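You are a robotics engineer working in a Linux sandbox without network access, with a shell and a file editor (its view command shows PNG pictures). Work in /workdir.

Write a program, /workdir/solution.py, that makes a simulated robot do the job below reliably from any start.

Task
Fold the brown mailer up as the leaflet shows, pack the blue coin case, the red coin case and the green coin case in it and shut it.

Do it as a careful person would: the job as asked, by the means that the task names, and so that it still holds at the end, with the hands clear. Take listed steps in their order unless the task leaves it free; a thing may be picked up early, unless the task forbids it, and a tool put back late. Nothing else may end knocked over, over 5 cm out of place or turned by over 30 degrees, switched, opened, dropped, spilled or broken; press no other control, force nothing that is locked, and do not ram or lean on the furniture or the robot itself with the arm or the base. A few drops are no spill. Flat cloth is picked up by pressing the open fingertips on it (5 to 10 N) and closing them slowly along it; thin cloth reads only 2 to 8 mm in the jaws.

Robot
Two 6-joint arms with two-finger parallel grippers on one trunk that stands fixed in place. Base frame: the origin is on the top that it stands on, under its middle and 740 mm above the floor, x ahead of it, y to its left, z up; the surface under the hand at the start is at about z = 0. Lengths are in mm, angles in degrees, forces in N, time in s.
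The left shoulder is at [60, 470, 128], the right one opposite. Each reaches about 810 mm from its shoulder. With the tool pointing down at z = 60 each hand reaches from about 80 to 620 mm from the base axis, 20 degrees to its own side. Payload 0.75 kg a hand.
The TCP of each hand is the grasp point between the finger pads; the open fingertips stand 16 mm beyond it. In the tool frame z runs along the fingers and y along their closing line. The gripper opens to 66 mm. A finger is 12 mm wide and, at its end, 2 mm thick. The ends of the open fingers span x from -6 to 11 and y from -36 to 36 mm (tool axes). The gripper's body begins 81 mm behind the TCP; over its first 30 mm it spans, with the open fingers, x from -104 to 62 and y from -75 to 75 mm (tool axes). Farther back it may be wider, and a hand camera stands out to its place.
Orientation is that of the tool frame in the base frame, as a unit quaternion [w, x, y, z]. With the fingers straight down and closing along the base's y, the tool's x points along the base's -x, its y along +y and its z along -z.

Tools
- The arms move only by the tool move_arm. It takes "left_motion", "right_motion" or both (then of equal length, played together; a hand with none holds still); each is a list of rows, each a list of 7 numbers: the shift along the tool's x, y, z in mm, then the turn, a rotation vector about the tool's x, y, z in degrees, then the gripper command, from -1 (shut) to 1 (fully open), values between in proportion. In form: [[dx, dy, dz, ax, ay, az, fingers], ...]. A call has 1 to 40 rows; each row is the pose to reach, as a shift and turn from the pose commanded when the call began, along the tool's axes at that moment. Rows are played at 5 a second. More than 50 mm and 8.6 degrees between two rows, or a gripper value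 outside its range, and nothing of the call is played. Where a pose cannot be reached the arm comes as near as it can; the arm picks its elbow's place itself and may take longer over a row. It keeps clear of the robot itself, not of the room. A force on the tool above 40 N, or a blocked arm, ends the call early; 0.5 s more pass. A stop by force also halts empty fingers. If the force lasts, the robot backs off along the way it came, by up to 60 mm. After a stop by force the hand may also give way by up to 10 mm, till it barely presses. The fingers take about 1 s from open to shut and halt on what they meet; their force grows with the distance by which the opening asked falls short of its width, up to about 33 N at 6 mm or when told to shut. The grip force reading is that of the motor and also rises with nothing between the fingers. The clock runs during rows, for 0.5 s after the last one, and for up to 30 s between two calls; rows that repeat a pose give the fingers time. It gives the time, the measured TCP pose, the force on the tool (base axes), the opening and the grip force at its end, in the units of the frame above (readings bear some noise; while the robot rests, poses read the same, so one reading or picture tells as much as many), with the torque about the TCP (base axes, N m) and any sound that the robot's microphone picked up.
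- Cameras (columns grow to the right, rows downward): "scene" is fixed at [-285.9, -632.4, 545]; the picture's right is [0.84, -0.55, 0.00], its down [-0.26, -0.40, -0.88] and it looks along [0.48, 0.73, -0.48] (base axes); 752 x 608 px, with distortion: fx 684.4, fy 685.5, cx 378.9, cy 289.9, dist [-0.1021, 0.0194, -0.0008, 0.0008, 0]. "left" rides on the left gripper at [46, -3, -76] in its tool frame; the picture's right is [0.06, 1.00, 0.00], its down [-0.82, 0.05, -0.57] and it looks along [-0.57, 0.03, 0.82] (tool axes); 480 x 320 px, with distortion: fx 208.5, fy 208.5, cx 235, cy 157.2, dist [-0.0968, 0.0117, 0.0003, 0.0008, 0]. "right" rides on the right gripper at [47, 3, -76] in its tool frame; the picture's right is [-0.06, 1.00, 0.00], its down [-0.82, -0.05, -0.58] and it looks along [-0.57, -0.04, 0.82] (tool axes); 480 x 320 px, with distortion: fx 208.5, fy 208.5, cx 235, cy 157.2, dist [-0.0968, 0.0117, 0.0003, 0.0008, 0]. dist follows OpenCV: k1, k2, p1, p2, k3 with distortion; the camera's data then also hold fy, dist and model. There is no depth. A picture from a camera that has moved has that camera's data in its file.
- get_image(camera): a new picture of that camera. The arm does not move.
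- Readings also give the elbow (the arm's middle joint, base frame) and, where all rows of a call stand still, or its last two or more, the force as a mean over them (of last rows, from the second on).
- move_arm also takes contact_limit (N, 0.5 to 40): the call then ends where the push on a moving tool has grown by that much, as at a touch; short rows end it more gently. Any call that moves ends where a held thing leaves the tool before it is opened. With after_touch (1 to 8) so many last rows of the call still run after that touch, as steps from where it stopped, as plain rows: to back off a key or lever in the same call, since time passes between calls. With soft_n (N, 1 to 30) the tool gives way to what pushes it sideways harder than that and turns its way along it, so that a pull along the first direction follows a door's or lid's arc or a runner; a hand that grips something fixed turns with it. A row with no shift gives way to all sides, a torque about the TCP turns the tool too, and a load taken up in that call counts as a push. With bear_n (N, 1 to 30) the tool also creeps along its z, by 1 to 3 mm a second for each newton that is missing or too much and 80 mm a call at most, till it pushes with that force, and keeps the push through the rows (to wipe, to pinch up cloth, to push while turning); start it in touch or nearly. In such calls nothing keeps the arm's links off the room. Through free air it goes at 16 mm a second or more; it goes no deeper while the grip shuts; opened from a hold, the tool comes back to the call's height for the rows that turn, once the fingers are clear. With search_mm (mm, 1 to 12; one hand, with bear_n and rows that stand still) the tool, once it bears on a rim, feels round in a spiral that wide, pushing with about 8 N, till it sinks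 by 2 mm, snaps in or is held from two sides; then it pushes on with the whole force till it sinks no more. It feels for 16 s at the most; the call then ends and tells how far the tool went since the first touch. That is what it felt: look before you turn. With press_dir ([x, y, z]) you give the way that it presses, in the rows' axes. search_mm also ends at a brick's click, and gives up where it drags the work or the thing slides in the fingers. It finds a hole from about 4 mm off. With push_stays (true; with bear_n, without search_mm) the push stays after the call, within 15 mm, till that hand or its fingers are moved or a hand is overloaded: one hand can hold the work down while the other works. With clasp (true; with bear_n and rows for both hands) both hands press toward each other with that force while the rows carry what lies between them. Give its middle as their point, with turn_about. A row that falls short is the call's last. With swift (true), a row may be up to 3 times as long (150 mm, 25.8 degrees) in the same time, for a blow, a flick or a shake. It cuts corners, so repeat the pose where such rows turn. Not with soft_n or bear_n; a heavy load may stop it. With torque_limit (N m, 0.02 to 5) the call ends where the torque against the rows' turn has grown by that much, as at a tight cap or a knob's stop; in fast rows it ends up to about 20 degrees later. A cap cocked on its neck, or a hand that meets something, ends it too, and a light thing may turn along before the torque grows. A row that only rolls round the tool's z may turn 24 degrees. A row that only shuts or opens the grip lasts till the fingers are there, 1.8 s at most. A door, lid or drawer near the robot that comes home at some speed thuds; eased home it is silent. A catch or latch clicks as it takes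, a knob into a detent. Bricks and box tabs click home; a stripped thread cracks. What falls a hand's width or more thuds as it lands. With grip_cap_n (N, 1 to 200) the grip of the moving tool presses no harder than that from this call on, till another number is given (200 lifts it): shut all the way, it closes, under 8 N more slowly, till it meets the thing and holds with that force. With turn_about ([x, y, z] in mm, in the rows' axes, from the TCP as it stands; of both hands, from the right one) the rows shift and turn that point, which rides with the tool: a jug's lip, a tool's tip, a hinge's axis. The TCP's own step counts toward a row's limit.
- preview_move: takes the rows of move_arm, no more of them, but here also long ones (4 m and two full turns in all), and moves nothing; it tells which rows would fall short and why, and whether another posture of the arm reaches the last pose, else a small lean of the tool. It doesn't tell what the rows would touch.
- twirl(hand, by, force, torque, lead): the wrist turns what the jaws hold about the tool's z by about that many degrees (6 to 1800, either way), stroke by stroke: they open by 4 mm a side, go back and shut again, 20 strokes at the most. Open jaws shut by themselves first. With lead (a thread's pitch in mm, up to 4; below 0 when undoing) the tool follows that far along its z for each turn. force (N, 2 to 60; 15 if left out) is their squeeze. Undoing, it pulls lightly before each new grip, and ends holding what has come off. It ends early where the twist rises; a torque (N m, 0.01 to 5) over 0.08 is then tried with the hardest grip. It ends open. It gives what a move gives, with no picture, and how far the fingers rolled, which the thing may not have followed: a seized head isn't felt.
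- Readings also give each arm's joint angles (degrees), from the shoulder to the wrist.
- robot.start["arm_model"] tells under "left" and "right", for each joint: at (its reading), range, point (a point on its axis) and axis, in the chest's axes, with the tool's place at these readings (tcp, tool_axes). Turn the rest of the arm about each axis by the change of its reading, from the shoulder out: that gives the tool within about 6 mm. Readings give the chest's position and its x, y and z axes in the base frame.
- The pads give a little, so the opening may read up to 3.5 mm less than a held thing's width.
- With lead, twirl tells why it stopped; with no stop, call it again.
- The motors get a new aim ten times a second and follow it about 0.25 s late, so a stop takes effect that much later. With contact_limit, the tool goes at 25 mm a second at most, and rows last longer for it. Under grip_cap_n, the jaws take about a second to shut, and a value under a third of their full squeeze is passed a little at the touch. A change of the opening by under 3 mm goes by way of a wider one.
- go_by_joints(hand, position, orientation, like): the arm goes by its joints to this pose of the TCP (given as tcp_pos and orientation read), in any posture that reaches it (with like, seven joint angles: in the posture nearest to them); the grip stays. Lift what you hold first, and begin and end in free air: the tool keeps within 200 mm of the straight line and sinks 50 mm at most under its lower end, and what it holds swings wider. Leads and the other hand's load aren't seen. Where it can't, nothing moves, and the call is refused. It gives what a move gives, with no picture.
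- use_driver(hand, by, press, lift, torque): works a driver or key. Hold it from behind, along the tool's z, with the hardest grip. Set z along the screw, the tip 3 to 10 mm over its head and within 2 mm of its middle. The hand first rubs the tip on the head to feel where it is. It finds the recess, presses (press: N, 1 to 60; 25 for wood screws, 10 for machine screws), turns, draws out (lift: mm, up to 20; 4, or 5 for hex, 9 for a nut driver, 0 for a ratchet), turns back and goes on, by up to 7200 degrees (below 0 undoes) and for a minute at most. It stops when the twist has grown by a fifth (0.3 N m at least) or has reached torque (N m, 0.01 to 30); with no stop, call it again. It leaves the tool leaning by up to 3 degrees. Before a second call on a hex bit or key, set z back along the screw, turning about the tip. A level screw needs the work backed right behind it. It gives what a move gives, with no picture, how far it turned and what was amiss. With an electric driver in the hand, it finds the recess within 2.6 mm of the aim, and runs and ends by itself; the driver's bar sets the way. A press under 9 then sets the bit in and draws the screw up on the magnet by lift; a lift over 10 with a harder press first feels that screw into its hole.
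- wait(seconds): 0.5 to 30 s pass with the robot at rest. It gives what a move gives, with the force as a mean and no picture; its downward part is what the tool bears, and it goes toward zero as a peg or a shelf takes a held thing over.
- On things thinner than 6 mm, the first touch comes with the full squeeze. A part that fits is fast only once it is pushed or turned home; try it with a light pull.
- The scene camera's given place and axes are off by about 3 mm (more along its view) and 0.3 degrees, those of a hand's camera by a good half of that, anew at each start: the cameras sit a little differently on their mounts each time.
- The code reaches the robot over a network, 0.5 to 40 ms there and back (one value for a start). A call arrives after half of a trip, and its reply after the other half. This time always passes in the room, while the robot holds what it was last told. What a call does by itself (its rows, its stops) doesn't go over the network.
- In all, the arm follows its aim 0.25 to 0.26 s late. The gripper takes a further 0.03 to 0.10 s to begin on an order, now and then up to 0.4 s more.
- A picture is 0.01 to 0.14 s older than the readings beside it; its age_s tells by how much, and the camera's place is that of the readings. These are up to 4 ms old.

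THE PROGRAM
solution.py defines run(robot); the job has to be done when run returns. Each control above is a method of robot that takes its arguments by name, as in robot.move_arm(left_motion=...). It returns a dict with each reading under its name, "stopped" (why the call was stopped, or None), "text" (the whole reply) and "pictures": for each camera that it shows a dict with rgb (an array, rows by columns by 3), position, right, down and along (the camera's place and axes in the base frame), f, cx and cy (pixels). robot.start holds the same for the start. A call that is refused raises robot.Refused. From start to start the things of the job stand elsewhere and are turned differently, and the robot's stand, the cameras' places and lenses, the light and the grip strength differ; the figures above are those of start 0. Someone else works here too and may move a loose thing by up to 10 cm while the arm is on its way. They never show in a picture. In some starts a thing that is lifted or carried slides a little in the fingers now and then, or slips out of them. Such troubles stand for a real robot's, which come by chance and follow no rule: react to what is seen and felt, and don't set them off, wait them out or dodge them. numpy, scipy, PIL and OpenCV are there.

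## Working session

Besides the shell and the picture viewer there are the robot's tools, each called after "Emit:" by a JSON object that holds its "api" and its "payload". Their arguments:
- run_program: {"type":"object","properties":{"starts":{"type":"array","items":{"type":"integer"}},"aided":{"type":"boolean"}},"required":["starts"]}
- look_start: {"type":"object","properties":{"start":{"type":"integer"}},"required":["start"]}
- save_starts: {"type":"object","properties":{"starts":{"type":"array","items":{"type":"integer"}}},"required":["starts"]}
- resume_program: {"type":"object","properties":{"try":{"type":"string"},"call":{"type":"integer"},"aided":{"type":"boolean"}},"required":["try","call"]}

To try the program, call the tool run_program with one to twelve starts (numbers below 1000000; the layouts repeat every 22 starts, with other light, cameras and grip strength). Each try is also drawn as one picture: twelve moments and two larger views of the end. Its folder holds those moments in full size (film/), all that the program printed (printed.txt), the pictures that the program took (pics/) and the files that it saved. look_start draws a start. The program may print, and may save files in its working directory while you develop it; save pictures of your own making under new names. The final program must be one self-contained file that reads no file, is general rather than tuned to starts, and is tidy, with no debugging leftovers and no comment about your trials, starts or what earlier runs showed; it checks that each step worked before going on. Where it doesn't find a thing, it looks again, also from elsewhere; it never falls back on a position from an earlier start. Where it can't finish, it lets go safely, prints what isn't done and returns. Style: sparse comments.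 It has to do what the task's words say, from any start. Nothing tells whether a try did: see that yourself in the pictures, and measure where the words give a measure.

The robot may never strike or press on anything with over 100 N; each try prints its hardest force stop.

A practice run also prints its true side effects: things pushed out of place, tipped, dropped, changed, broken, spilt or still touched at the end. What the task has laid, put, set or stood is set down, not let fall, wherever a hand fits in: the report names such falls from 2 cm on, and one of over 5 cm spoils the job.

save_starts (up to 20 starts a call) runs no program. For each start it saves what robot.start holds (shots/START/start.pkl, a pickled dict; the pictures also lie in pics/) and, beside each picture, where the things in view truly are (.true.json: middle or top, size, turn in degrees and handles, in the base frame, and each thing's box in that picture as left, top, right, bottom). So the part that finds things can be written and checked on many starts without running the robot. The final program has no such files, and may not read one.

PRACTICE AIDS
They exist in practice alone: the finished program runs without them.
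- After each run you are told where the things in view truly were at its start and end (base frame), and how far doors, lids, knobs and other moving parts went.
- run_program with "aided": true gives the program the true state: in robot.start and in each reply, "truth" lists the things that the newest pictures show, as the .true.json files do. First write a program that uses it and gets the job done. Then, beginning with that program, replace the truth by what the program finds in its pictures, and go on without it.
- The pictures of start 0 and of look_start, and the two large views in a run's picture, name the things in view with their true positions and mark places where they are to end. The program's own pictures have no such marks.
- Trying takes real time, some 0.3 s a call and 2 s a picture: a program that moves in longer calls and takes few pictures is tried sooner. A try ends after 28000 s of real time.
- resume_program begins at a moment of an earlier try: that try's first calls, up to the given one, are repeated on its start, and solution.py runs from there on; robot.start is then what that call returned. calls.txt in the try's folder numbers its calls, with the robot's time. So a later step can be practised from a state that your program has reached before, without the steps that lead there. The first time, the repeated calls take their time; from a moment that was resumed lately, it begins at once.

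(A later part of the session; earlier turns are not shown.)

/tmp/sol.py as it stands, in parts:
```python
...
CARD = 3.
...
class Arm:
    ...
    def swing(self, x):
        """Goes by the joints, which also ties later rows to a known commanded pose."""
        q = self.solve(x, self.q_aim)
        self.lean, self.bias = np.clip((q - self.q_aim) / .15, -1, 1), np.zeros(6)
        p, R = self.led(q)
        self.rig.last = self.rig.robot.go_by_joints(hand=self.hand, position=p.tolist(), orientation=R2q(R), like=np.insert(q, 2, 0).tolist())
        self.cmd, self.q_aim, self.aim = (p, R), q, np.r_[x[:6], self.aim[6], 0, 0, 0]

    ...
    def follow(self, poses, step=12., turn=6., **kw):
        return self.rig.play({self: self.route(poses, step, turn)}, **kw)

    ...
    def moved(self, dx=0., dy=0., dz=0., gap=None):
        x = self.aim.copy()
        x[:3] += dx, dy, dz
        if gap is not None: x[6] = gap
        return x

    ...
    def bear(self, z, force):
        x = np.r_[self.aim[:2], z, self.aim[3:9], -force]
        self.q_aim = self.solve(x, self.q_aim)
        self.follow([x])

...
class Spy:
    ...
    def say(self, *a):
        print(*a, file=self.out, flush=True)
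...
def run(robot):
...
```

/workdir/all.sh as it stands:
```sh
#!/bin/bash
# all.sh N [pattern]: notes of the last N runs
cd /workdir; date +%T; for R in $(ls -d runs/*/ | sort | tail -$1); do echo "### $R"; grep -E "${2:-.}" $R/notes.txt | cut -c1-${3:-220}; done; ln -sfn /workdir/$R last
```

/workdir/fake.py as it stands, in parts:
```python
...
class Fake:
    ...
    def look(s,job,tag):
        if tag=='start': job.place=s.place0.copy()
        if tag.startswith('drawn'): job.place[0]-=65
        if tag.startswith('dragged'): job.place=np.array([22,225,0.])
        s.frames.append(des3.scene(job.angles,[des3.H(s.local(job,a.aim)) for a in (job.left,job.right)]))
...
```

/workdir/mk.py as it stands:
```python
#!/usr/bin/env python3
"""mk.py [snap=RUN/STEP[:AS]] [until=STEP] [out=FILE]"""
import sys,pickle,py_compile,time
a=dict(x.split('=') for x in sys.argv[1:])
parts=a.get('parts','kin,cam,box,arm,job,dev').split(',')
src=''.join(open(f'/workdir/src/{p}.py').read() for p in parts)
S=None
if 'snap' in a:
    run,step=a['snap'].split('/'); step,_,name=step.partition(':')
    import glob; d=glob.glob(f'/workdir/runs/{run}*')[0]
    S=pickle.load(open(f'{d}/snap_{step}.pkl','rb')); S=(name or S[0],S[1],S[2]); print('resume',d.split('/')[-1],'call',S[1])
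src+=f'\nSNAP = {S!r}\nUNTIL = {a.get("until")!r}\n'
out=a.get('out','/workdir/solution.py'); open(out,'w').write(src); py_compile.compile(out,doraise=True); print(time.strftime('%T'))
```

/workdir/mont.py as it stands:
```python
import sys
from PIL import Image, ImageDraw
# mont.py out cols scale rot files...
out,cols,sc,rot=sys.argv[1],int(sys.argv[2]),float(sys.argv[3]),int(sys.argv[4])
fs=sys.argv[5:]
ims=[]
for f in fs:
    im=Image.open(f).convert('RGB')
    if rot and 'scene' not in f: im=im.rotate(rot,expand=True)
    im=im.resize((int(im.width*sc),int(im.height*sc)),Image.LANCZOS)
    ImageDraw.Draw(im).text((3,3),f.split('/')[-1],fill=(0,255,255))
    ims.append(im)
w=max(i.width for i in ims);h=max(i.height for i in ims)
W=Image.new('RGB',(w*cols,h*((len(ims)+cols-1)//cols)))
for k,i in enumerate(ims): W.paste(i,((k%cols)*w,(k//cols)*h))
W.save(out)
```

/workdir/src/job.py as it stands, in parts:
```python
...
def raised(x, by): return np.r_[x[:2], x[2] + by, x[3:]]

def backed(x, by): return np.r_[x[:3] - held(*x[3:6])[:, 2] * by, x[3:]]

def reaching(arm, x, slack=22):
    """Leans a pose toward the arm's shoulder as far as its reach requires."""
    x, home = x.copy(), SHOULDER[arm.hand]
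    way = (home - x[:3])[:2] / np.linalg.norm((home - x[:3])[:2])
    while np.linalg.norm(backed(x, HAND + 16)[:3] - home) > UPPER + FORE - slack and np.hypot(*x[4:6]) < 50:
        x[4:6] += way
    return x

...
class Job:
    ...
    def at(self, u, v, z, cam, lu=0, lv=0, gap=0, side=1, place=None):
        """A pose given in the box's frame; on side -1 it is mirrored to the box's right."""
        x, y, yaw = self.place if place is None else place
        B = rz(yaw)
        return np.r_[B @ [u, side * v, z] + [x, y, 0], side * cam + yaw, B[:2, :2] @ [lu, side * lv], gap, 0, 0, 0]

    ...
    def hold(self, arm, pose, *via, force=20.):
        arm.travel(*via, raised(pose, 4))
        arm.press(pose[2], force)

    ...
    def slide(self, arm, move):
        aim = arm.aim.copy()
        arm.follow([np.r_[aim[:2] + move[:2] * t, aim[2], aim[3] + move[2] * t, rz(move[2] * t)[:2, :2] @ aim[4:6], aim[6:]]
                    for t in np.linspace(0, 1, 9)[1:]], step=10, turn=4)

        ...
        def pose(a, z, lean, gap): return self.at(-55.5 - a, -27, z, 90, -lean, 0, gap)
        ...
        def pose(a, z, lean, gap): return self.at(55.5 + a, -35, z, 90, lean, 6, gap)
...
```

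Emit:
{"api": "run_program", "payload": {"starts": [7,5,17], "aided": true}}

```text
start 7: the program ran to its end; ended at 118 s after 108 calls; force stops 0; side effects: coin cloth was pushed out of place; picture: runs/034_start7/film.png
truly, at the start (base frame, mm): brown mailer middle [127.0, 150.0, 2.0], turned -85.0 degrees; blue coin case middle [214.0, -195.0, 12.0], turned 118.0 degrees; brown mailer inside top [131.0, 151.0, 3.0], turned -85.0 degrees; red coin case middle [137.0, -232.0, 12.0], turned 110.0 degrees; green coin case middle [60.0, -268.0, 12.0], turned 121.0 degrees; brown mailer right lid wing middle [305.0, 63.0, 2.0], turned to -0.0 degrees (shut 90.0, open 0.0); brown mailer right back ear middle [221.0, 44.0, 2.0], turned to -0.0 degrees (shut 90.0, open 0.0); brown tray middle [460.0, -230.0, 15.0], turned -90.0 degrees; brown mailer right wall top middle [142.0, -4.0, 2.0], turned to -0.0 degrees (shut 90.0, open 0.0); brown mailer right outer wall middle [139.0, 28.0, 2.0], turned to 0.0 degrees (shut 90.0, open 0.0); brown mailer right inner wall middle [145.0, -35.0, 2.0], turned to -0.0 degrees (shut 90.0, open 0.0); brown mailer lid middle [294.0, 166.0, 2.0], turned to 0.4 degrees (shut 90.0, open 0.0); brown mailer back wall middle [212.0, 158.0, 2.0], turned to 0.2 degrees (shut 90.0, open 0.0); red cloth middle [432.0, 130.0, 10.0], its own corners [[385.0, 322.0, 1.0], [374.0, -63.0, 1.0], [503.0, -63.0, 1.0], [478.0, 325.0, 2.0]], 41% lying open; brown mailer tuck flap middle [373.0, 173.0, 3.0], turned to 0.1 degrees (shut 90.0, open 0.0); grey goods tray middle [137.0, -232.0, 6.0], turned 115.0 degrees
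truly, at the end (base frame, mm): brown mailer middle [64.0, 196.0, 2.0], turned -61.0 degrees; blue coin case middle [214.0, -195.0, 12.0], turned 118.0 degrees; brown mailer inside top [68.0, 198.0, 3.0], turned -61.0 degrees; red coin case middle [137.0, -232.0, 12.0], turned 110.0 degrees; green coin case middle [60.0, -268.0, 12.0], turned 121.0 degrees; brown mailer right inner wall middle [155.0, 33.0, 2.0], turned to 0.1 degrees (shut 90.0, open 0.0); brown mailer right wall top middle [139.0, 61.0, 2.0], turned to 0.3 degrees (shut 90.0, open 0.0); brown mailer right outer wall middle [124.0, 89.0, 2.0], turned to -0.1 degrees (shut 90.0, open 0.0); brown mailer right lid wing middle [166.0, 135.0, 87.0], turned to -0.0 degrees (shut 90.0, open 0.0); brown mailer right back ear middle [184.0, 132.0, 22.0], turned to 0.2 degrees (shut 90.0, open 0.0); brown mailer right front ear middle [65.0, 66.0, 29.0], turned to -9.2 degrees (shut 90.0, open 0.0); brown mailer tuck flap middle [84.0, 207.0, 153.0], turned to -32.7 degrees (shut 90.0, open 0.0); brown mailer lid middle [117.0, 225.0, 86.0], turned to 81.8 degrees (shut 90.0, open 0.0); brown mailer front wall middle [13.0, 168.0, 30.0], turned to 84.4 degrees (shut 90.0, open 0.0); brown mailer back wall middle [130.0, 232.0, 23.0], turned to 47.8 degrees (shut 90.0, open 0.0); brown mailer left lid wing middle [67.0, 315.0, 87.0], turned to -2.8 degrees (shut 90.0, open 0.0)
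truly, parts that move: brown mailer right lid wing turns from 90 (shut) to 0 (open) degrees: -0 at the start, -0 to -0 on the way, -0 at the end; brown mailer right back ear turns from 90 (shut) to 0 (open) degrees: -0 at the start, -0 to 0.3 on the way, 0.2 at the end; brown mailer right wall top turns from 90 (shut) to 0 (open) degrees: -0 at the start, -0 to 2.4 on the way, 0.3 at the end; brown mailer right outer wall turns from 90 (shut) to 0 (open) degrees: 0 at the start, -2.3 to 2.8 on the way, -0.1 at the end; brown mailer right inner wall turns from 90 (shut) to 0 (open) degrees: -0 at the start, -0 to 0.1 on the way, 0.1 at the end; brown mailer lid turns from 90 (shut) to 0 (open) degrees: 0.4 at the start, 0.2 to 133.4 on the way, 81.8 at the end; brown mailer back wall turns from 90 (shut) to 0 (open) degrees: 0.2 at the start, 0 to 91.9 on the way, 47.8 at the end; brown mailer tuck flap turns from 90 (shut) to 0 (open) degrees: 0.1 at the start, -60.6 to 5.1 on the way, -32.7 at the end

start 5: the program ran to its end; ended at 118 s after 110 calls; force stops 0; side effects: sale mailer flap is still touched; sale mailer right side is still touched; picture: runs/034_start5/film.png
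truly, at the start (base frame, mm): brown mailer middle [126.0, 250.0, 2.0], turned -86.0 degrees; blue coin case middle [68.0, -147.0, 12.0], turned -85.0 degrees; red coin case middle [153.0, -144.0, 12.0], turned -93.0 degrees; green coin case middle [238.0, -141.0, 12.0], turned -82.0 degrees; brown mailer tuck flap middle [372.0, 268.0, 3.0], turned to 0.1 degrees (shut 90.0, open 0.0); full nickel tube middle [415.0, 463.0, 42.0], turned 90.0 degrees; brown mailer right lid wing middle [301.0, 159.0, 2.0], turned to -0.0 degrees (shut 90.0, open 0.0); brown mailer left lid wing middle [286.0, 365.0, 2.0], turned to -0.0 degrees (shut 90.0, open 0.0); brown mailer lid middle [293.0, 262.0, 2.0], turned to 0.3 degrees (shut 90.0, open 0.0); brown tray middle [460.0, -180.0, 15.0], turned -90.0 degrees; red cloth middle [432.0, 180.0, 10.0], its own corners [[387.0, 373.0, 1.0], [374.0, -12.0, 1.0], [503.0, -13.0, 1.0], [478.0, 375.0, 2.0]], 41% lying open; white push cap middle [350.0, 463.0, 7.0], turned 90.0 degrees; brown mailer right back ear middle [217.0, 142.0, 2.0], turned to -0.0 degrees (shut 90.0, open 0.0); full nickel tube middle [415.0, 525.0, 42.0], turned 90.0 degrees; brown mailer right inner wall middle [139.0, 64.0, 2.0], turned to -0.0 degrees (shut 90.0, open 0.0); grey goods tray middle [153.0, -144.0, 6.0], turned -88.0 degrees
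truly, at the end (base frame, mm): brown mailer middle [64.0, 197.0, 2.0], turned -56.0 degrees; blue coin case middle [68.0, -147.0, 12.0], turned -85.0 degrees; brown mailer inside top [68.0, 199.0, 3.0], turned -56.0 degrees; red coin case middle [153.0, -144.0, 12.0], turned -93.0 degrees; green coin case middle [238.0, -141.0, 12.0], turned -82.0 degrees; brown mailer right wall top middle [150.0, 68.0, 2.0], turned to 0.9 degrees (shut 90.0, open 0.0); brown mailer right outer wall middle [132.0, 95.0, 2.0], turned to -0.0 degrees (shut 90.0, open 0.0); brown mailer right inner wall middle [168.0, 41.0, 2.0], turned to -0.0 degrees (shut 90.0, open 0.0); brown mailer tuck flap middle [61.0, 194.0, 138.0], turned to -31.2 degrees (shut 90.0, open 0.0); brown mailer right front ear middle [76.0, 67.0, 29.0], turned to -9.0 degrees (shut 90.0, open 0.0); brown mailer right back ear middle [187.0, 141.0, 24.0], turned to 0.4 degrees (shut 90.0, open 0.0); brown mailer right lid wing middle [160.0, 136.0, 82.0], turned to 0.3 degrees (shut 90.0, open 0.0); brown mailer lid middle [103.0, 223.0, 81.0], turned to 88.4 degrees (shut 90.0, open 0.0); brown mailer front wall middle [16.0, 164.0, 30.0], turned to 84.4 degrees (shut 90.0, open 0.0); brown mailer back wall middle [125.0, 237.0, 25.0], turned to 53.9 degrees (shut 90.0, open 0.0); brown mailer left lid wing middle [50.0, 310.0, 87.0], turned to -18.5 degrees (shut 90.0, open 0.0)
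truly, parts that move: brown mailer tuck flap turns from 90 (shut) to 0 (open) degrees: 0.1 at the start, -60.9 to 5.3 on the way, -31.2 at the end; brown mailer right lid wing turns from 90 (shut) to 0 (open) degrees: -0 at the start, -0 to 0.3 on the way, 0.3 at the end; brown mailer left lid wing turns from 90 (shut) to 0 (open) degrees: -0 at the start, -41.4 to 0.2 on the way, -18.5 at the end; brown mailer lid turns from 90 (shut) to 0 (open) degrees: 0.3 at the start, -0 to 132.8 on the way, 88.4 at the end; brown mailer right back ear turns from 90 (shut) to 0 (open) degrees: -0 at the start, -0 to 0.4 on the way, 0.4 at the end; brown mailer right inner wall turns from 90 (shut) to 0 (open) degrees: -0 at the start, -0 to -0 on the way, -0 at the end; brown mailer back wall turns from 90 (shut) to 0 (open) degrees: 0.2 at the start, 0 to 93.1 on the way, 53.9 at the end; brown mailer left back ear turns from 90 (shut) to 0 (open) degrees: -0 at the start, -0 to -0 on the way, 0 at the end
ERROR

start 17: the program ran to its end; ended at 115 s after 107 calls; force stops 1, the hardest at 50 N; side effects: show tube tipped; show tube was pushed out of place; sale mailer lid is still touched; sale mailer flap is still touched; sale mailer right side is still touched; sale mailer right roll is still touched; picture: runs/034_start17/film.png
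truly, at the start (base frame, mm): brown mailer middle [136.0, 144.0, 2.0], turned -104.0 degrees; blue coin case middle [247.0, -248.0, 12.0], turned 97.0 degrees; brown mailer inside top [140.0, 143.0, 3.0], turned -104.0 degrees; red coin case middle [162.0, -253.0, 12.0], turned 89.0 degrees; green coin case middle [78.0, -258.0, 12.0], turned 100.0 degrees; brown mailer right lid wing middle [276.0, 4.0, 2.0], turned to -0.0 degrees (shut 90.0, open 0.0); brown mailer right back ear middle [190.0, 13.0, 2.0], turned to -0.0 degrees (shut 90.0, open 0.0); brown mailer lid middle [299.0, 105.0, 2.0], turned to 0.4 degrees (shut 90.0, open 0.0); brown mailer tuck flap middle [376.0, 86.0, 3.0], turned to 0.1 degrees (shut 90.0, open 0.0); brown mailer back wall middle [219.0, 124.0, 2.0], turned to 0.2 degrees (shut 90.0, open 0.0); red cloth middle [432.0, 80.0, 10.0], its own corners [[387.0, 273.0, 1.0], [374.0, -112.0, 1.0], [503.0, -113.0, 1.0], [478.0, 275.0, 2.0]], 41% lying open; brown mailer right outer wall middle [108.0, 25.0, 2.0], turned to 0.0 degrees (shut 90.0, open 0.0); brown mailer right wall top middle [100.0, -7.0, 2.0], turned to -0.0 degrees (shut 90.0, open 0.0); brown mailer right inner wall middle [93.0, -37.0, 2.0], turned to -0.0 degrees (shut 90.0, open 0.0); brown mailer left lid wing middle [324.0, 205.0, 2.0], turned to -0.0 degrees (shut 90.0, open 0.0); brown mailer left back ear middle [244.0, 236.0, 2.0], turned to -0.0 degrees (shut 90.0, open 0.0)
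truly, at the end (base frame, mm): brown mailer middle [61.0, 194.0, 2.0], turned -60.0 degrees; blue coin case middle [247.0, -248.0, 12.0], turned 97.0 degrees; brown mailer inside top [65.0, 196.0, 3.0], turned -60.0 degrees; red coin case middle [162.0, -253.0, 12.0], turned 89.0 degrees; green coin case middle [78.0, -258.0, 12.0], turned 100.0 degrees; brown mailer right wall top middle [138.0, 60.0, 2.0], turned to 1.4 degrees (shut 90.0, open 0.0); brown mailer right inner wall middle [153.0, 32.0, 2.0], turned to 0.0 degrees (shut 90.0, open 0.0); brown mailer right outer wall middle [122.0, 88.0, 2.0], turned to 0.0 degrees (shut 90.0, open 0.0); brown mailer tuck flap middle [25.0, 174.0, 151.0], turned to -57.4 degrees (shut 90.0, open 0.0); brown mailer lid middle [44.0, 185.0, 84.0], turned to -11.3 degrees (shut 90.0, open 0.0); brown mailer right front ear middle [63.0, 64.0, 29.0], turned to -9.9 degrees (shut 90.0, open 0.0); brown mailer right back ear middle [149.0, 113.0, 22.0], turned to -5.6 degrees (shut 90.0, open 0.0); brown mailer right lid wing middle [95.0, 95.0, 85.0], turned to 0.2 degrees (shut 90.0, open 0.0); brown mailer front wall middle [11.0, 166.0, 30.0], turned to 84.6 degrees (shut 90.0, open 0.0); brown mailer back wall middle [91.0, 211.0, 21.0], turned to 137.6 degrees (shut 90.0, open 0.0); brown mailer left lid wing middle [-7.0, 274.0, 85.0], turned to 0.0 degrees (shut 90.0, open 0.0)
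truly, parts that move: brown mailer right lid wing turns from 90 (shut) to 0 (open) degrees: -0 at the start, -0 to 0.2 on the way, 0.2 at the end; brown mailer right back ear turns from 90 (shut) to 0 (open) degrees: -0 at the start, -5.7 to 0.2 on the way, -5.6 at the end; brown mailer lid turns from 90 (shut) to 0 (open) degrees: 0.4 at the start, -11.3 to 11.8 on the way, -11.3 at the end; brown mailer tuck flap turns from 90 (shut) to 0 (open) degrees: 0.1 at the start, -57.5 to 2.9 on the way, -57.4 at the end; brown mailer back wall turns from 90 (shut) to 0 (open) degrees: 0.2 at the start, -0 to 137.7 on the way, 137.6 at the end; brown mailer right outer wall turns from 90 (shut) to 0 (open) degrees: 0 at the start, -1.3 to 2.7 on the way, 0 at the end; brown mailer right wall top turns from 90 (shut) to 0 (open) degrees: -0 at the start, -0 to 2 on the way, 1.4 at the end; brown mailer right inner wall turns from 90 (shut) to 0 (open) degrees: -0 at the start, -0 to -0 on the way, 0 at the end
ERROR
```

```bash
cd /workdir; ./all.sh 3 '^\[|cloth|Stuck|Error|#'
```

```text
00:26:48
### runs/034_start17/
== free_of_cloth 0 0.0
[1] start t=0.0 [136.0, 144.0, 2.0] -104.0 0 
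       cloth [432.0, 80.0, 10.0] [[387.0, 273.0], [374.0, -112.0], [503.0, -113.0], [478.0, 275.0]] [[387.0, 273.0, 1.0], [360.0, -110.0, 4.0], [503.0, -113.0, 1.0], [478.0, 275.0, 2.0]]
[14] cloth held t=12.2 [136.0, 144.0, 2.0] -104.0 0 
[18] drawn out t=14.8 [114.0, 142.0, 2.0] -106.0 0 back=0.8 lid=0.8
       cloth [429.0, 78.0, 10.0] [[353.0, 260.0], [374.0, -112.0], [503.0, -113.0], [475.0, 274.0]] [[353.0, 260.0, 1.0], [360.0, -110.0, 2.0], [503.0, -113.0, 1.0], [475.0, 274.0, 2.0]]
[33] dragged by [-92.  83.  16.] t=34.6 [51.0, 193.0, 2.0] -110.0 0 
[35] dragged by [-29.  32.  20.] t=36.1 [36.0, 215.0, 2.0] -109.0 0 
[37] dragged by [-14.  10.  19.] t=37.7 [32.0, 224.0, 2.0] -107.0 0 
[39] dragged by [-10.   1.  17.] t=39.4 [30.0, 229.0, 2.0] -107.0 0 
[41] dragged by [-8. -4. 17.] t=41.0 [28.0, 233.0, 2.0] -108.0 0 
[52] holding t=52.2 [27.0, 232.0, 2.0] -108.0 0 
[54] begun t=55.0 [27.0, 232.0, 3.0] -108.0 2 back=2.0 front=17.0
[57] held t=64.7 [28.0, 231.0, 2.0] -107.0 0 front=145.1 Lfront ear=-45.3 Rfront ear=-24.3
[60] front free t=68.3 [28.0, 230.0, 2.0] -107.0 0 front=84.8 Lfront ear=-27.4 Rfront ear=-9.9
[66] pinched t=75.8 [28.0, 228.0, 2.0] -107.0 0 front=88.9 Lfront ear=-25.9 Rfront ear=-9.9
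[68] shifted to [ 60. 197.  30.] t=79.0 [61.0, 193.0, 2.0] -61.0 0 front=90.3 Lfront ear=-24.0 Rfront ear=-9.9
[77] half t=86.6 [62.0, 195.0, 15.0] -61.0 14 back=14.1 front=86.3 Lfront ear=-24.0 Rfront ear=-9.9 Router=1.2
[80] top t=87.8 [67.0, 198.0, 29.0] -62.0 29 back=28.7 front=81.8 Lfront ear=-24.0 Rfront ear=-9.9 Router=2.7
[86] creased t=92.6 [62.0, 194.0, 2.0] -61.0 0 back=8.0 front=90.1 Lfront ear=-24.0 Louter=0.9 Rfront ear=-9.9 Router=0.9
[90] released t=96.2 [63.0, 195.0, 9.0] -61.0 8 back=7.9 front=84.8 Lfront ear=-24.0 Rfront ear=-9.9 Router=0.9
[96] side held t=103.1 [62.0, 194.0, 2.0] -61.0 0 front=84.6 Rfront ear=-9.9
[98] under t=106.3 [62.0, 194.0, 2.0] -61.0 0 lid=1.7 Rfront ear=-9.9 Rtop=1.0
[101] lid 45 t=109.2 [61.0, 194.0, 2.0] -60.0 0 back=36.0 front=84.6 lid=11.8 Rfront ear=-9.9 Router=-1.3 Rtop=2.0 tuck=2.9
[104] lid 100 t=112.0 [61.0, 194.0, 2.0] -60.0 0 back=91.9 front=84.6 lid=10.5 Rfront ear=-9.9 Rtop=2.0 tuck=2.8
   # 105 stops so far: 1, the hardest at 50 N
   # 105 stopped in row 10 (left hand): the force on the tool passed its limit at 50 N (the readings are from after the stop); the commanded pose is now the measured one
    raise Stuck(str(self.last['stopped'] or 'out of reach'))
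<run_path>.Stuck: stopped in row 10 (left hand): the force on the tool passed its limit at 50 N (the readings are from after the stop); the commanded pose is now the measured one
[107] error t=114.5 [61.0, 194.0, 2.0] -60.0 0 back=137.6 front=84.6 lid=-11.3 Rback ear=-5.6 Rfront ear=-9.9 Rtop=1.4 tuck=-57.4
### runs/034_start5/
== free_of_cloth 0 0.0
[1] start t=0.0 [126.0, 250.0, 2.0] -86.0 0 
       cloth [432.0, 180.0, 10.0] [[387.0, 373.0], [374.0, -12.0], [503.0, -13.0], [478.0, 375.0]] [[387.0, 373.0, 1.0], [360.0, -10.0, 4.0], [503.0, -13.0, 1.0], [478.0, 375.0, 2.0]]
[17] cloth held t=15.0 [122.0, 251.0, 2.0] -86.0 0 
[21] drawn out t=17.2 [85.0, 253.0, 2.0] -87.0 0 
       cloth [426.0, 181.0, 8.0] [[353.0, 372.0], [376.0, -6.0], [502.0, -13.0], [476.0, 375.0]] [[353.0, 372.0, 1.0], [349.0, -3.0, 8.0], [502.0, -13.0, 1.0], [476.0, 375.0, 2.0]]
[36] dragged by [-63. -28.  -3.] t=36.0 [25.0, 226.0, 1.0] -88.0 0 
[50] holding t=49.3 [23.0, 226.0, 2.0] -88.0 0 
[52] begun t=52.1 [23.0, 226.0, 2.0] -88.0 0 front=22.7
[55] held t=61.8 [23.0, 225.0, 2.0] -88.0 0 front=144.9 Lfront ear=-23.7 Rfront ear=-23.7
[58] front free t=64.7 [23.0, 225.0, 2.0] -88.0 0 front=84.4 Lfront ear=-9.0 Rfront ear=-9.0
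[64] pinched t=72.1 [25.0, 225.0, 2.0] -85.0 0 front=90.8 Lfront ear=-9.0 Rfront ear=-9.0
[66] shifted to [ 60. 197.  30.] t=74.3 [63.0, 197.0, 3.0] -57.0 0 front=90.9 Lfront ear=-9.0 Rfront ear=-9.0
[76] half t=82.3 [64.0, 198.0, 16.0] -57.0 15 back=15.3 front=85.7 Lfront ear=-9.0 Rfront ear=-9.0 Router=2.2
[79] top t=83.4 [69.0, 201.0, 29.0] -57.0 30 back=29.9 front=81.0 Lfront ear=-9.0 Rfront ear=-9.0 Router=3.5
[85] creased t=88.2 [64.0, 197.0, 3.0] -56.0 1 back=8.7 front=90.3 Lfront ear=-9.0 Louter=0.9 Rfront ear=-9.0 Router=0.8
[89] released t=90.9 [65.0, 197.0, 10.0] -56.0 9 back=8.6 front=84.7 Lfront ear=-9.0 Louter=0.8 Rfront ear=-9.0
[95] side held t=97.7 [64.0, 197.0, 2.0] -56.0 0 back=8.6 front=84.4 Rfront ear=-9.0
[97] under t=100.9 [64.0, 197.0, 2.0] -56.0 0 back=12.2 front=84.4 Lwing=-2.1 lid=2.3 Rfront ear=-9.0 Rtop=0.8 tuck=1.0
[100] lid 45 t=103.7 [65.0, 197.0, 2.0] -56.0 0 back=35.4 front=84.4 Lwing=-41.4 lid=13.0 Rfront ear=-9.0 Rtop=0.9 tuck=5.3
[103] lid 100 t=107.1 [65.0, 197.0, 2.0] -56.0 0 back=93.1 front=84.4 Lwing=-18.6 lid=10.0 Rfront ear=-9.0 Rtop=0.9 tuck=3.6
[107] lid held t=116.2 [64.0, 197.0, 2.0] -56.0 0 back=50.0 front=84.4 Lwing=-18.5 lid=131.8 Rfront ear=-9.0 Rtop=0.9 tuck=-60.9
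   # 108 stopped in row 7 (left hand): the held thing left the tool; the commanded pose is now the measured one
    raise Stuck(str(self.last['stopped'] or 'out of reach'))
<run_path>.Stuck: stopped in row 7 (left hand): the held thing left the tool; the commanded pose is now the measured one
[110] error t=118.2 [64.0, 197.0, 2.0] -56.0 0 back=53.9 front=84.4 Lwing=-18.5 lid=88.3 Rfront ear=-9.0 Rtop=0.9 tuck=-31.2
### runs/034_start7/
== free_of_cloth 0 0.0
[1] start t=0.0 [127.0, 150.0, 2.0] -85.0 0 
       cloth [432.0, 130.0, 10.0] [[385.0, 322.0], [374.0, -63.0], [503.0, -63.0], [478.0, 325.0]] [[385.0, 322.0, 1.0], [360.0, -60.0, 4.0], [503.0, -63.0, 1.0], [478.0, 325.0, 2.0]]
[13] cloth held t=11.5 [127.0, 150.0, 2.0] -85.0 0 
[17] drawn out t=13.8 [67.0, 149.0, 1.0] -85.0 0 
       cloth [424.0, 130.0, 8.0] [[378.0, 318.0], [378.0, -57.0], [502.0, -63.0], [477.0, 324.0]] [[378.0, 318.0, 1.0], [349.0, -58.0, 3.0], [502.0, -63.0, 1.0], [477.0, 324.0, 2.0]]
[31] dragged by [-45.  76.  -5.] t=31.8 [27.0, 213.0, 2.0] -92.0 0 
[33] dragged by [-5. 12.  2.] t=32.7 [23.0, 224.0, 2.0] -94.0 0 
[42] holding t=41.9 [23.0, 227.0, 2.0] -94.0 0 
[44] begun t=44.9 [23.0, 228.0, 3.0] -94.0 1 back=1.5 front=18.3
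[47] held t=54.5 [24.0, 228.0, 2.0] -94.0 0 front=144.9 Lfront ear=-23.7 Rfront ear=-23.7
[50] front free t=57.9 [24.0, 228.0, 2.0] -94.0 0 front=84.5 Lfront ear=-9.2 Rfront ear=-9.2
[56] pinched t=65.3 [28.0, 227.0, 2.0] -94.0 0 front=89.1 Lfront ear=-9.2 Rfront ear=-9.2
[58] shifted to [ 60. 197.  30.] t=67.7 [63.0, 197.0, 2.0] -61.0 0 front=89.5 Lfront ear=-9.2 Rfront ear=-9.2
[71] half t=77.9 [65.0, 198.0, 15.0] -61.0 14 back=14.3 front=84.7 Lfront ear=-9.2 Louter=0.8 Rfront ear=-9.2 Router=1.5
[74] top t=79.0 [70.0, 201.0, 29.0] -61.0 30 back=29.6 front=79.2 Lfront ear=-9.2 Louter=0.8 lid=0.8 Rfront ear=-9.2 Router=2.8
[80] creased t=83.9 [62.0, 198.0, 2.0] -60.0 0 back=8.6 front=89.6 Lfront ear=-9.2 Louter=0.9 Rfront ear=-9.2 Router=0.9
[84] released t=87.0 [63.0, 198.0, 8.0] -60.0 7 back=8.6 front=84.6 Lfront ear=-9.2 Louter=0.9 Rfront ear=-9.2 Router=0.9
[90] side held t=93.7 [62.0, 197.0, 2.0] -60.0 0 front=84.4 Rfront ear=-9.2
[92] under t=96.8 [62.0, 197.0, 2.0] -60.0 0 front=84.4 lid=2.0 Rfront ear=-9.2
[95] lid 45 t=99.7 [64.0, 197.0, 3.0] -61.0 0 back=34.7 front=84.4 Lwing=-4.6 lid=13.5 Rfront ear=-9.2 Router=-2.3 Rtop=2.4 tuck=5.1
[98] lid 100 t=103.0 [64.0, 197.0, 2.0] -61.0 0 back=91.9 front=84.4 Lwing=-2.8 lid=10.2 Rfront ear=-9.2 Rtop=0.8 tuck=3.5
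[102] lid held t=112.0 [64.0, 197.0, 2.0] -61.0 0 back=50.6 front=84.4 Lfront ear=-9.2 Lwing=-2.8 lid=133.4 Rfront ear=-9.2 tuck=-60.4
[106] lid free t=116.2 [64.0, 197.0, 2.0] -61.0 0 back=48.0 front=84.4 Lwing=-2.8 lid=82.0 Rfront ear=-9.2 tuck=-32.7
```

```bash
cd /workdir; sed -n 1,12p zoom.py; python3 - <<'E'
import cv2,glob,numpy as np
rows=[]
for s in (17,5,7):
    fs=sorted(glob.glob(f'/workdir/runs/034_start{s}/film/*.png')); print([f[-11:] for f in fs])
    ims=[cv2.imread(f) for f in fs]
    pick=[1,2,9,10] 
    r=[]
    for i in pick:
        im=cv2.resize(ims[i],(400,323),interpolation=cv2.INTER_AREA); cv2.putText(im,f'{s} '+fs[i].split('/')[-1],(4,14),0,.5,(255,255,0),1); r.append(im)
    rows.append(np.hstack(r))
cv2.imwrite('/workdir/v/a.png',np.vstack(rows))
import pickle
for s in (17,5,7):
    L=pickle.load(open(f'/workdir/runs/034_start{s}/log.pkl','rb')); last={}
    for i,(n,k,r) in enumerate(L):
        for t in r.get('truth') or []:
            if any(w in t['name'] for w in ('cloth','tube','cap')):
                key=(t['name'],round(t['centre'][1]/60) if 'cloth' not in t['name'] else 0)
                if key not in last or np.abs(np.array(t['centre'])-last[key]).max()>4: print(s,i,t['name'],t['centre'],t.get('size') if key not in last else '',np.array(t.get('corners',[[0,0]]))[:,:2].tolist() if 'cloth' in t['name'] else ''); last[key]=np.array(t['centre'])
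E
```

```text
import sys,cv2,numpy as np
out,cols,sc,x0,y0,x1,y1=sys.argv[1],int(sys.argv[2]),float(sys.argv[3]),*map(int,sys.argv[4:8])
T=[]
for f in sys.argv[8:]:
    im=cv2.imread(f)
    if 'scene' not in f: im=im[::-1,::-1]
    im=cv2.resize(im[y0:y1,x0:x1],None,fx=sc,fy=sc,interpolation=cv2.INTER_CUBIC); im=np.ascontiguousarray(im)
    cv2.putText(im,f.split('/')[-1],(3,14),0,.45,(255,255,0),1); T.append(im)
while len(T)%cols: T.append(T[0]*0)
cv2.imwrite(out,np.vstack([np.hstack(T[i:i+cols]) for i in range(0,len(T),cols)]))
['m/00_0s.png', 'm/01_6s.png', '/02_11s.png', '/03_24s.png', '/04_35s.png', '/05_48s.png', '/06_55s.png', '/07_72s.png', '/08_85s.png', '/09_96s.png', '10_102s.png', '11_115s.png']
['m/00_0s.png', 'm/01_5s.png', '/02_17s.png', '/03_26s.png', '/04_37s.png', '/05_48s.png', '/06_62s.png', '/07_74s.png', '/08_85s.png', '/09_97s.png', '10_110s.png', '11_118s.png']
['m/00_0s.png', 'm/01_6s.png', '/02_14s.png', '/03_28s.png', '/04_39s.png', '/05_55s.png', '/06_61s.png', '/07_73s.png', '/08_86s.png', '/09_97s.png', '10_112s.png', '11_118s.png']
17 0 red cloth [432.0, 80.0, 10.0] None [[387.0, 273.0], [360.0, -110.0], [503.0, -113.0], [478.0, 275.0]]
17 2 full nickel tube [415.0, 363.0, 42.0] [28.0, 28.0, 84.0] 
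17 2 white push cap [350.0, 363.0, 7.0] [35.0, 35.0, 14.0] 
17 97 white push cap [350.0, 425.0, 7.0] [35.0, 35.0, 14.0] 
5 0 full nickel tube [415.0, 463.0, 42.0] [28.0, 28.0, 84.0] 
5 0 red cloth [432.0, 180.0, 10.0] None [[387.0, 373.0], [360.0, -10.0], [503.0, -13.0], [478.0, 375.0]]
5 0 white push cap [350.0, 463.0, 7.0] [35.0, 35.0, 14.0] 
5 0 full nickel tube [415.0, 525.0, 42.0] [28.0, 28.0, 84.0] 
5 18 red cloth [426.0, 181.0, 8.0]  [[353.0, 372.0], [349.0, -3.0], [502.0, -13.0], [476.0, 375.0]]
7 0 red cloth [432.0, 130.0, 10.0] None [[385.0, 322.0], [360.0, -60.0], [503.0, -63.0], [478.0, 325.0]]
7 2 full nickel tube [415.0, 412.0, 42.0] [28.0, 28.0, 84.0] 
7 14 red cloth [424.0, 130.0, 8.0]  [[378.0, 318.0], [349.0, -58.0], [502.0, -63.0], [477.0, 324.0]]
7 20 white push cap [350.0, 412.0, 7.0] [35.0, 35.0, 14.0] 
7 90 red cloth [392.0, 178.0, 8.0]  [[237.0, 93.0], [432.0, -53.0], [484.0, 329.0], [390.0, 356.0]]
```

View /workdir/v/a.png

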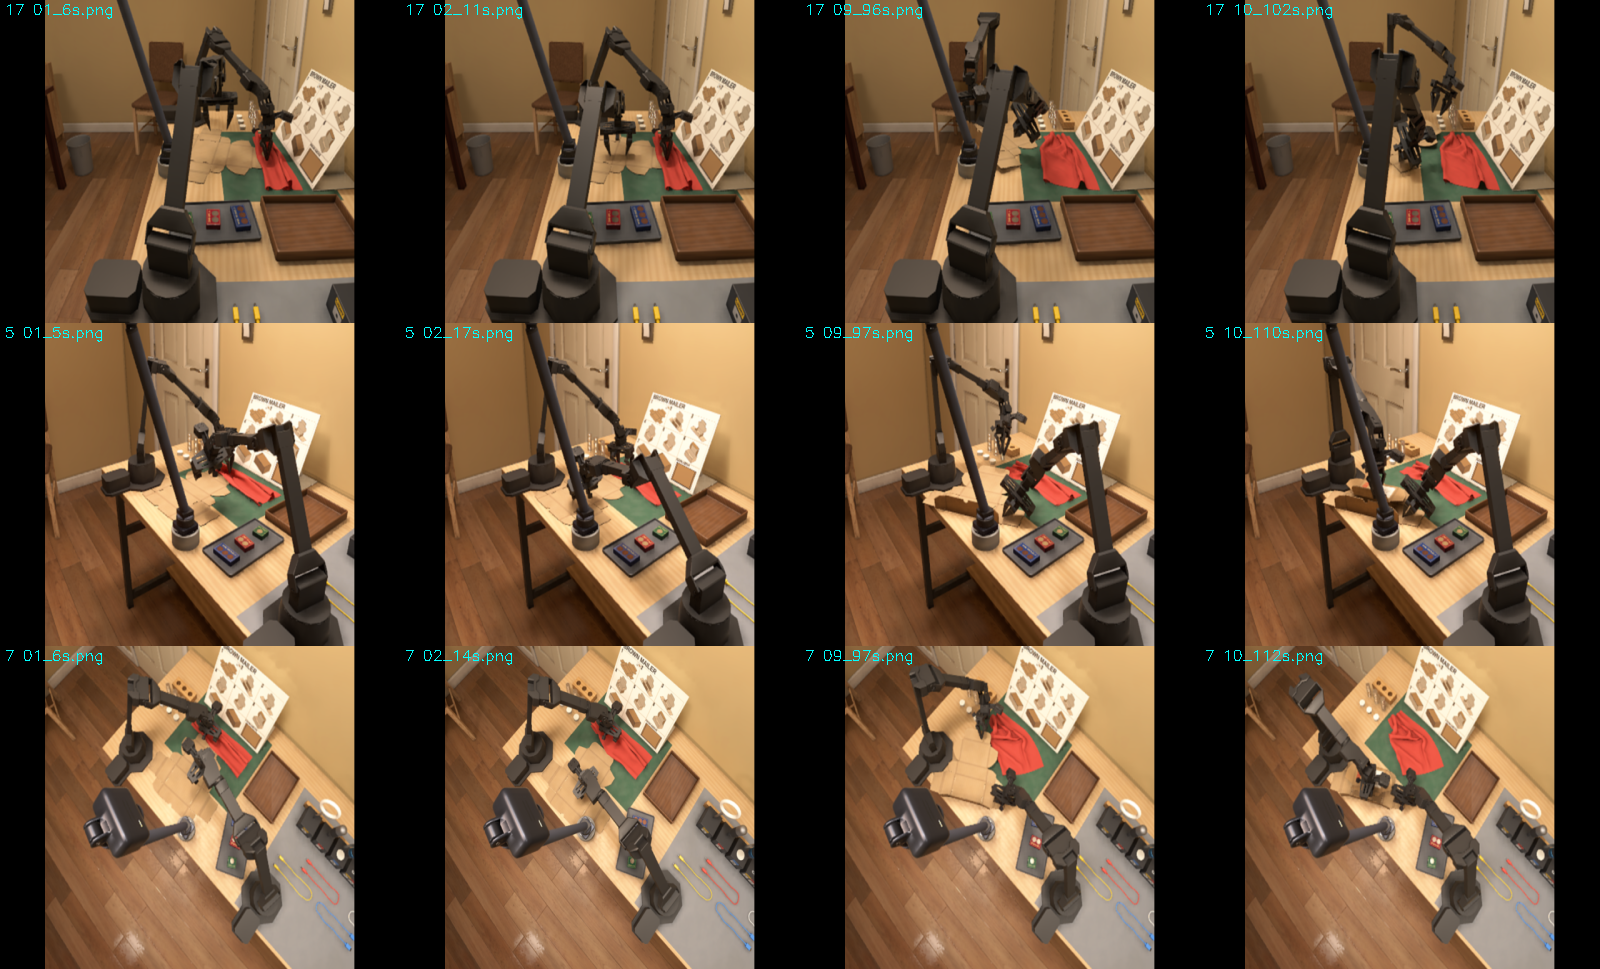

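```bash
cd /workdir; for s in 17 5 7; do grep -A4 -E 'cloth held|drawn out' runs/034_start$s/notes.txt | grep -E 'tip|\[1|\[2' | cut -c1-200; ls runs/034_start$s/pics/*.png | head -8 | xargs -n1 basename | tr '\n' ' '; echo; done; python3 - <<'E'
import glob,subprocess
fs=[]
for s in (17,5,7):
    f=sorted(glob.glob(f'/workdir/runs/034_start{s}/pics/*_left.png')); f=[x for x in f if not x.split('/')[-1].startswith('000')]; fs+=f[:2]
subprocess.run(['python3','mont.py','v/a.png','2','1.1','0',*fs])
E
```

```text
[14] cloth held t=12.2 [136.0, 144.0, 2.0] -104.0 0 
       l tip [286.9   6.    1.7] miss [ 0.9  1.3 -0.3] F [ 5.  -4.7 13.9] gap 65.2 shift [ 0.   0.  -4.9]
       r tip [ 71.5 -25.    2.9] miss [-0.5 -0.  -0.1] F [-0.2 -3.6 12.6] gap 65.7 shift [ 2.  0. -6.]
[18] drawn out t=14.8 [114.0, 142.0, 2.0] -106.0 0 back=0.8 lid=0.8
       l tip [286.6   6.    1.8] miss [ 0.6  1.2 -0.2] F [ 4.1 -3.2 13.7] gap 65.2 shift [ 0.   0.  -4.9]
       r tip [ -6.8 -47.9   3.8] miss [12.6 -0.1  0.8] F [4.4 9.5 7.9] gap 65.0 shift [ 2.  0. -6.]
000_left.png 000_right.png 000_scene.png 001_scene.png 016_left.png 018_left.png 019_right.png 020_scene.png 
[17] cloth held t=15.0 [122.0, 251.0, 2.0] -86.0 0 
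       l tip [284.9  -0.7   1.6] miss [-1.1 -0.7 -0.4] F [ 1.2 -0.1 11.6] gap 65.6 shift [ 0.   0.  -8.7]
       r tip [ 71.4 -23.6   2.8] miss [-0.6  1.4 -0.2] F [ 2.7  4.  11. ] gap 65.9 shift [ 2.   0.  -1.2]
[21] drawn out t=17.2 [85.0, 253.0, 2.0] -87.0 0 
       l tip [284.3  -0.2  -0.1] miss [-1.7 -0.2 -2.1] F [ 0.8 -0.4 11.2] gap 65.8 shift [ 0.   0.  -8.7]
       r tip [  5.9 -22.8   2.7] miss [12.3 -3.2 -0.3] F [ 6.  15.4  3.8] gap 65.3 shift [ 2.   0.  -1.2]
000_left.png 000_right.png 000_scene.png 001_scene.png 019_left.png 022_left.png 023_right.png 024_scene.png 
[13] cloth held t=11.5 [127.0, 150.0, 2.0] -85.0 0 
       l tip [286.2   0.7   1.7] miss [ 0.2  0.7 -0.3] F [-0.8  0.6 10.8] gap 65.6 shift [ 0.   0.  -6.3]
       r tip [ 73.2 -24.    2.9] miss [ 1.2  1.  -0.1] F [-0.1 -2.7 11.3] gap 65.7 shift [ 2.   0.  -5.2]
[17] drawn out t=13.8 [67.0, 149.0, 1.0] -85.0 0 
       l tip [286.2   0.6   1.7] miss [ 0.2  0.6 -0.3] F [ 0.2  0.6 10.6] gap 65.6 shift [ 0.   0.  -6.3]
       r tip [ -0.6 -20.6   3.9] miss [ 7.8 -2.6  0.9] F [ 6.2 13.3  6.3] gap 65.6 shift [ 2.   0.  -5.2]
000_left.png 000_right.png 000_scene.png 001_scene.png 015_left.png 017_left.png 018_right.png 019_scene.png 
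```

View /workdir/v/a.png

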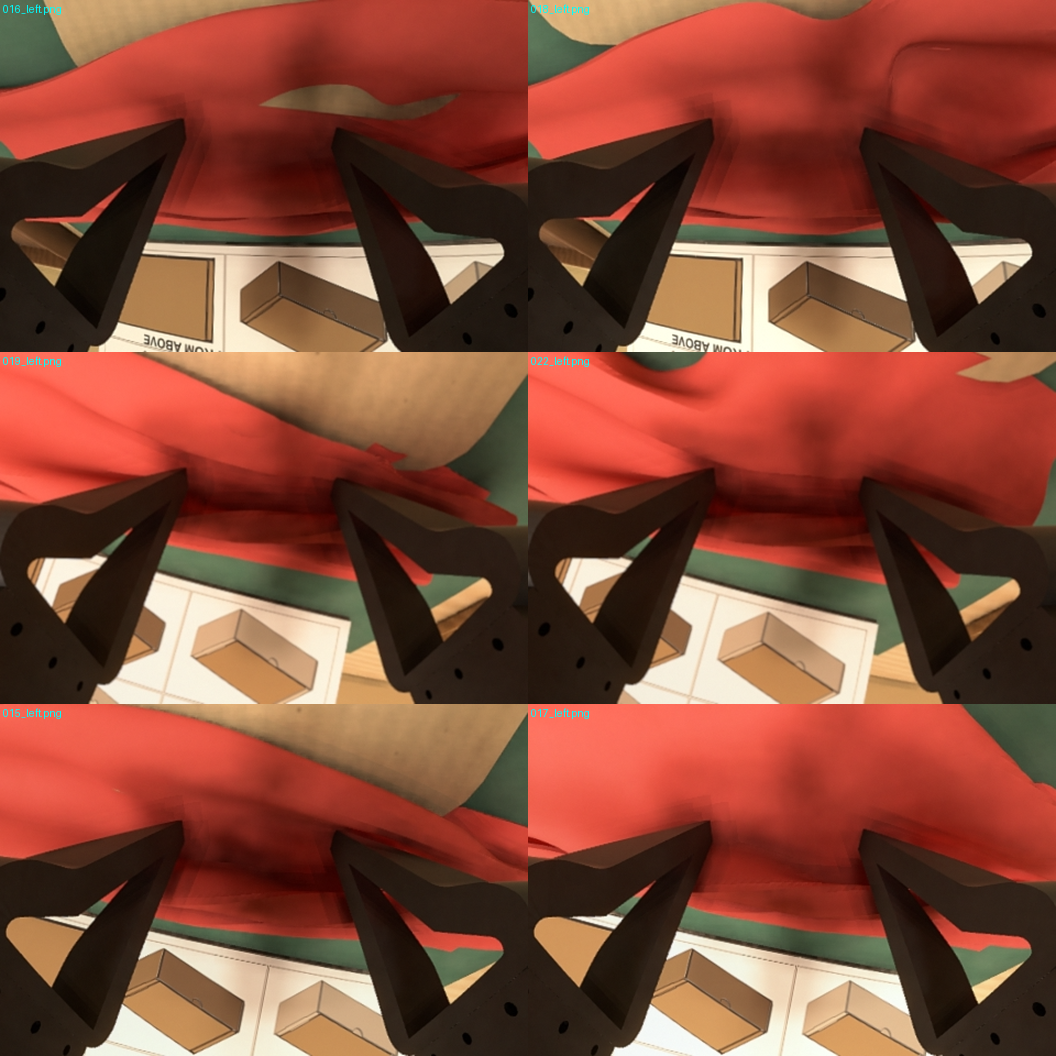

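```bash
cd /workdir; cat > src/e7.py <<'E'
def exp(self):
    L, R = self.left, self.right
    self.look('start')
    if self.place[0] < 80:
        L.swing(self.at(0, 0, 130, 0, -12, 0, 66))
        self.hold(L, self.at(40, 0, CARD, 0, -12, 0, 66), force=5)
        sign = 1
        for force in (4, 12, 26):
            L.bear(CARD, force)
            for step in (4, 10, 30):
                a, p = self.place.copy(), L.pose[:2].copy()
                L.follow([L.moved(dy=40 * sign)], step=step); sign = -sign
                self.look('F %d step %d' % (force, step), L)
                self.robot.say('   >> hand', L.pose[:2] - p, 'box', self.place - a)
            for turn in (15, -15):
                a, p = self.place.copy(), L.pose[3]
                self.slide(L, np.array([0, 0, turn]))
                self.look('F %d turn' % force, L)
                self.robot.say('   >> hand', L.pose[3] - p, 'box', self.place - a)
        return
    spot = self.at(271 + 15, 0, 2, 180, -12, 8, 66)
    L.swing(raised(spot, 110))
    grip = reaching(R, self.at(120, -15, CARD, -90 - self.place[2], 0, -8, 66))
    R.swing(backed(grip, 110) - [0, 20, 0, 0, 0, 0, 0, 0, 0, 0])
    self.hold(L, spot, raised(spot, 35), force=8)
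    self.hold(R, grip, force=26)
    for k in range(4):
        a, p = self.place.copy(), R.pose[:2].copy()
        R.follow([R.moved(dx=-38)], step=19)
        self.look('drawn', L, scene=True)
        self.robot.say('   >> hand', R.pose[:2] - p, 'box', self.place - a, 'F', R.force, 'miss', R.miss)
Job.exp = exp
Job.STEPS = ('exp',)
E
./mk.py parts=kin,cam,box,arm,job,e7,dev
```

```text
00:28:18
```

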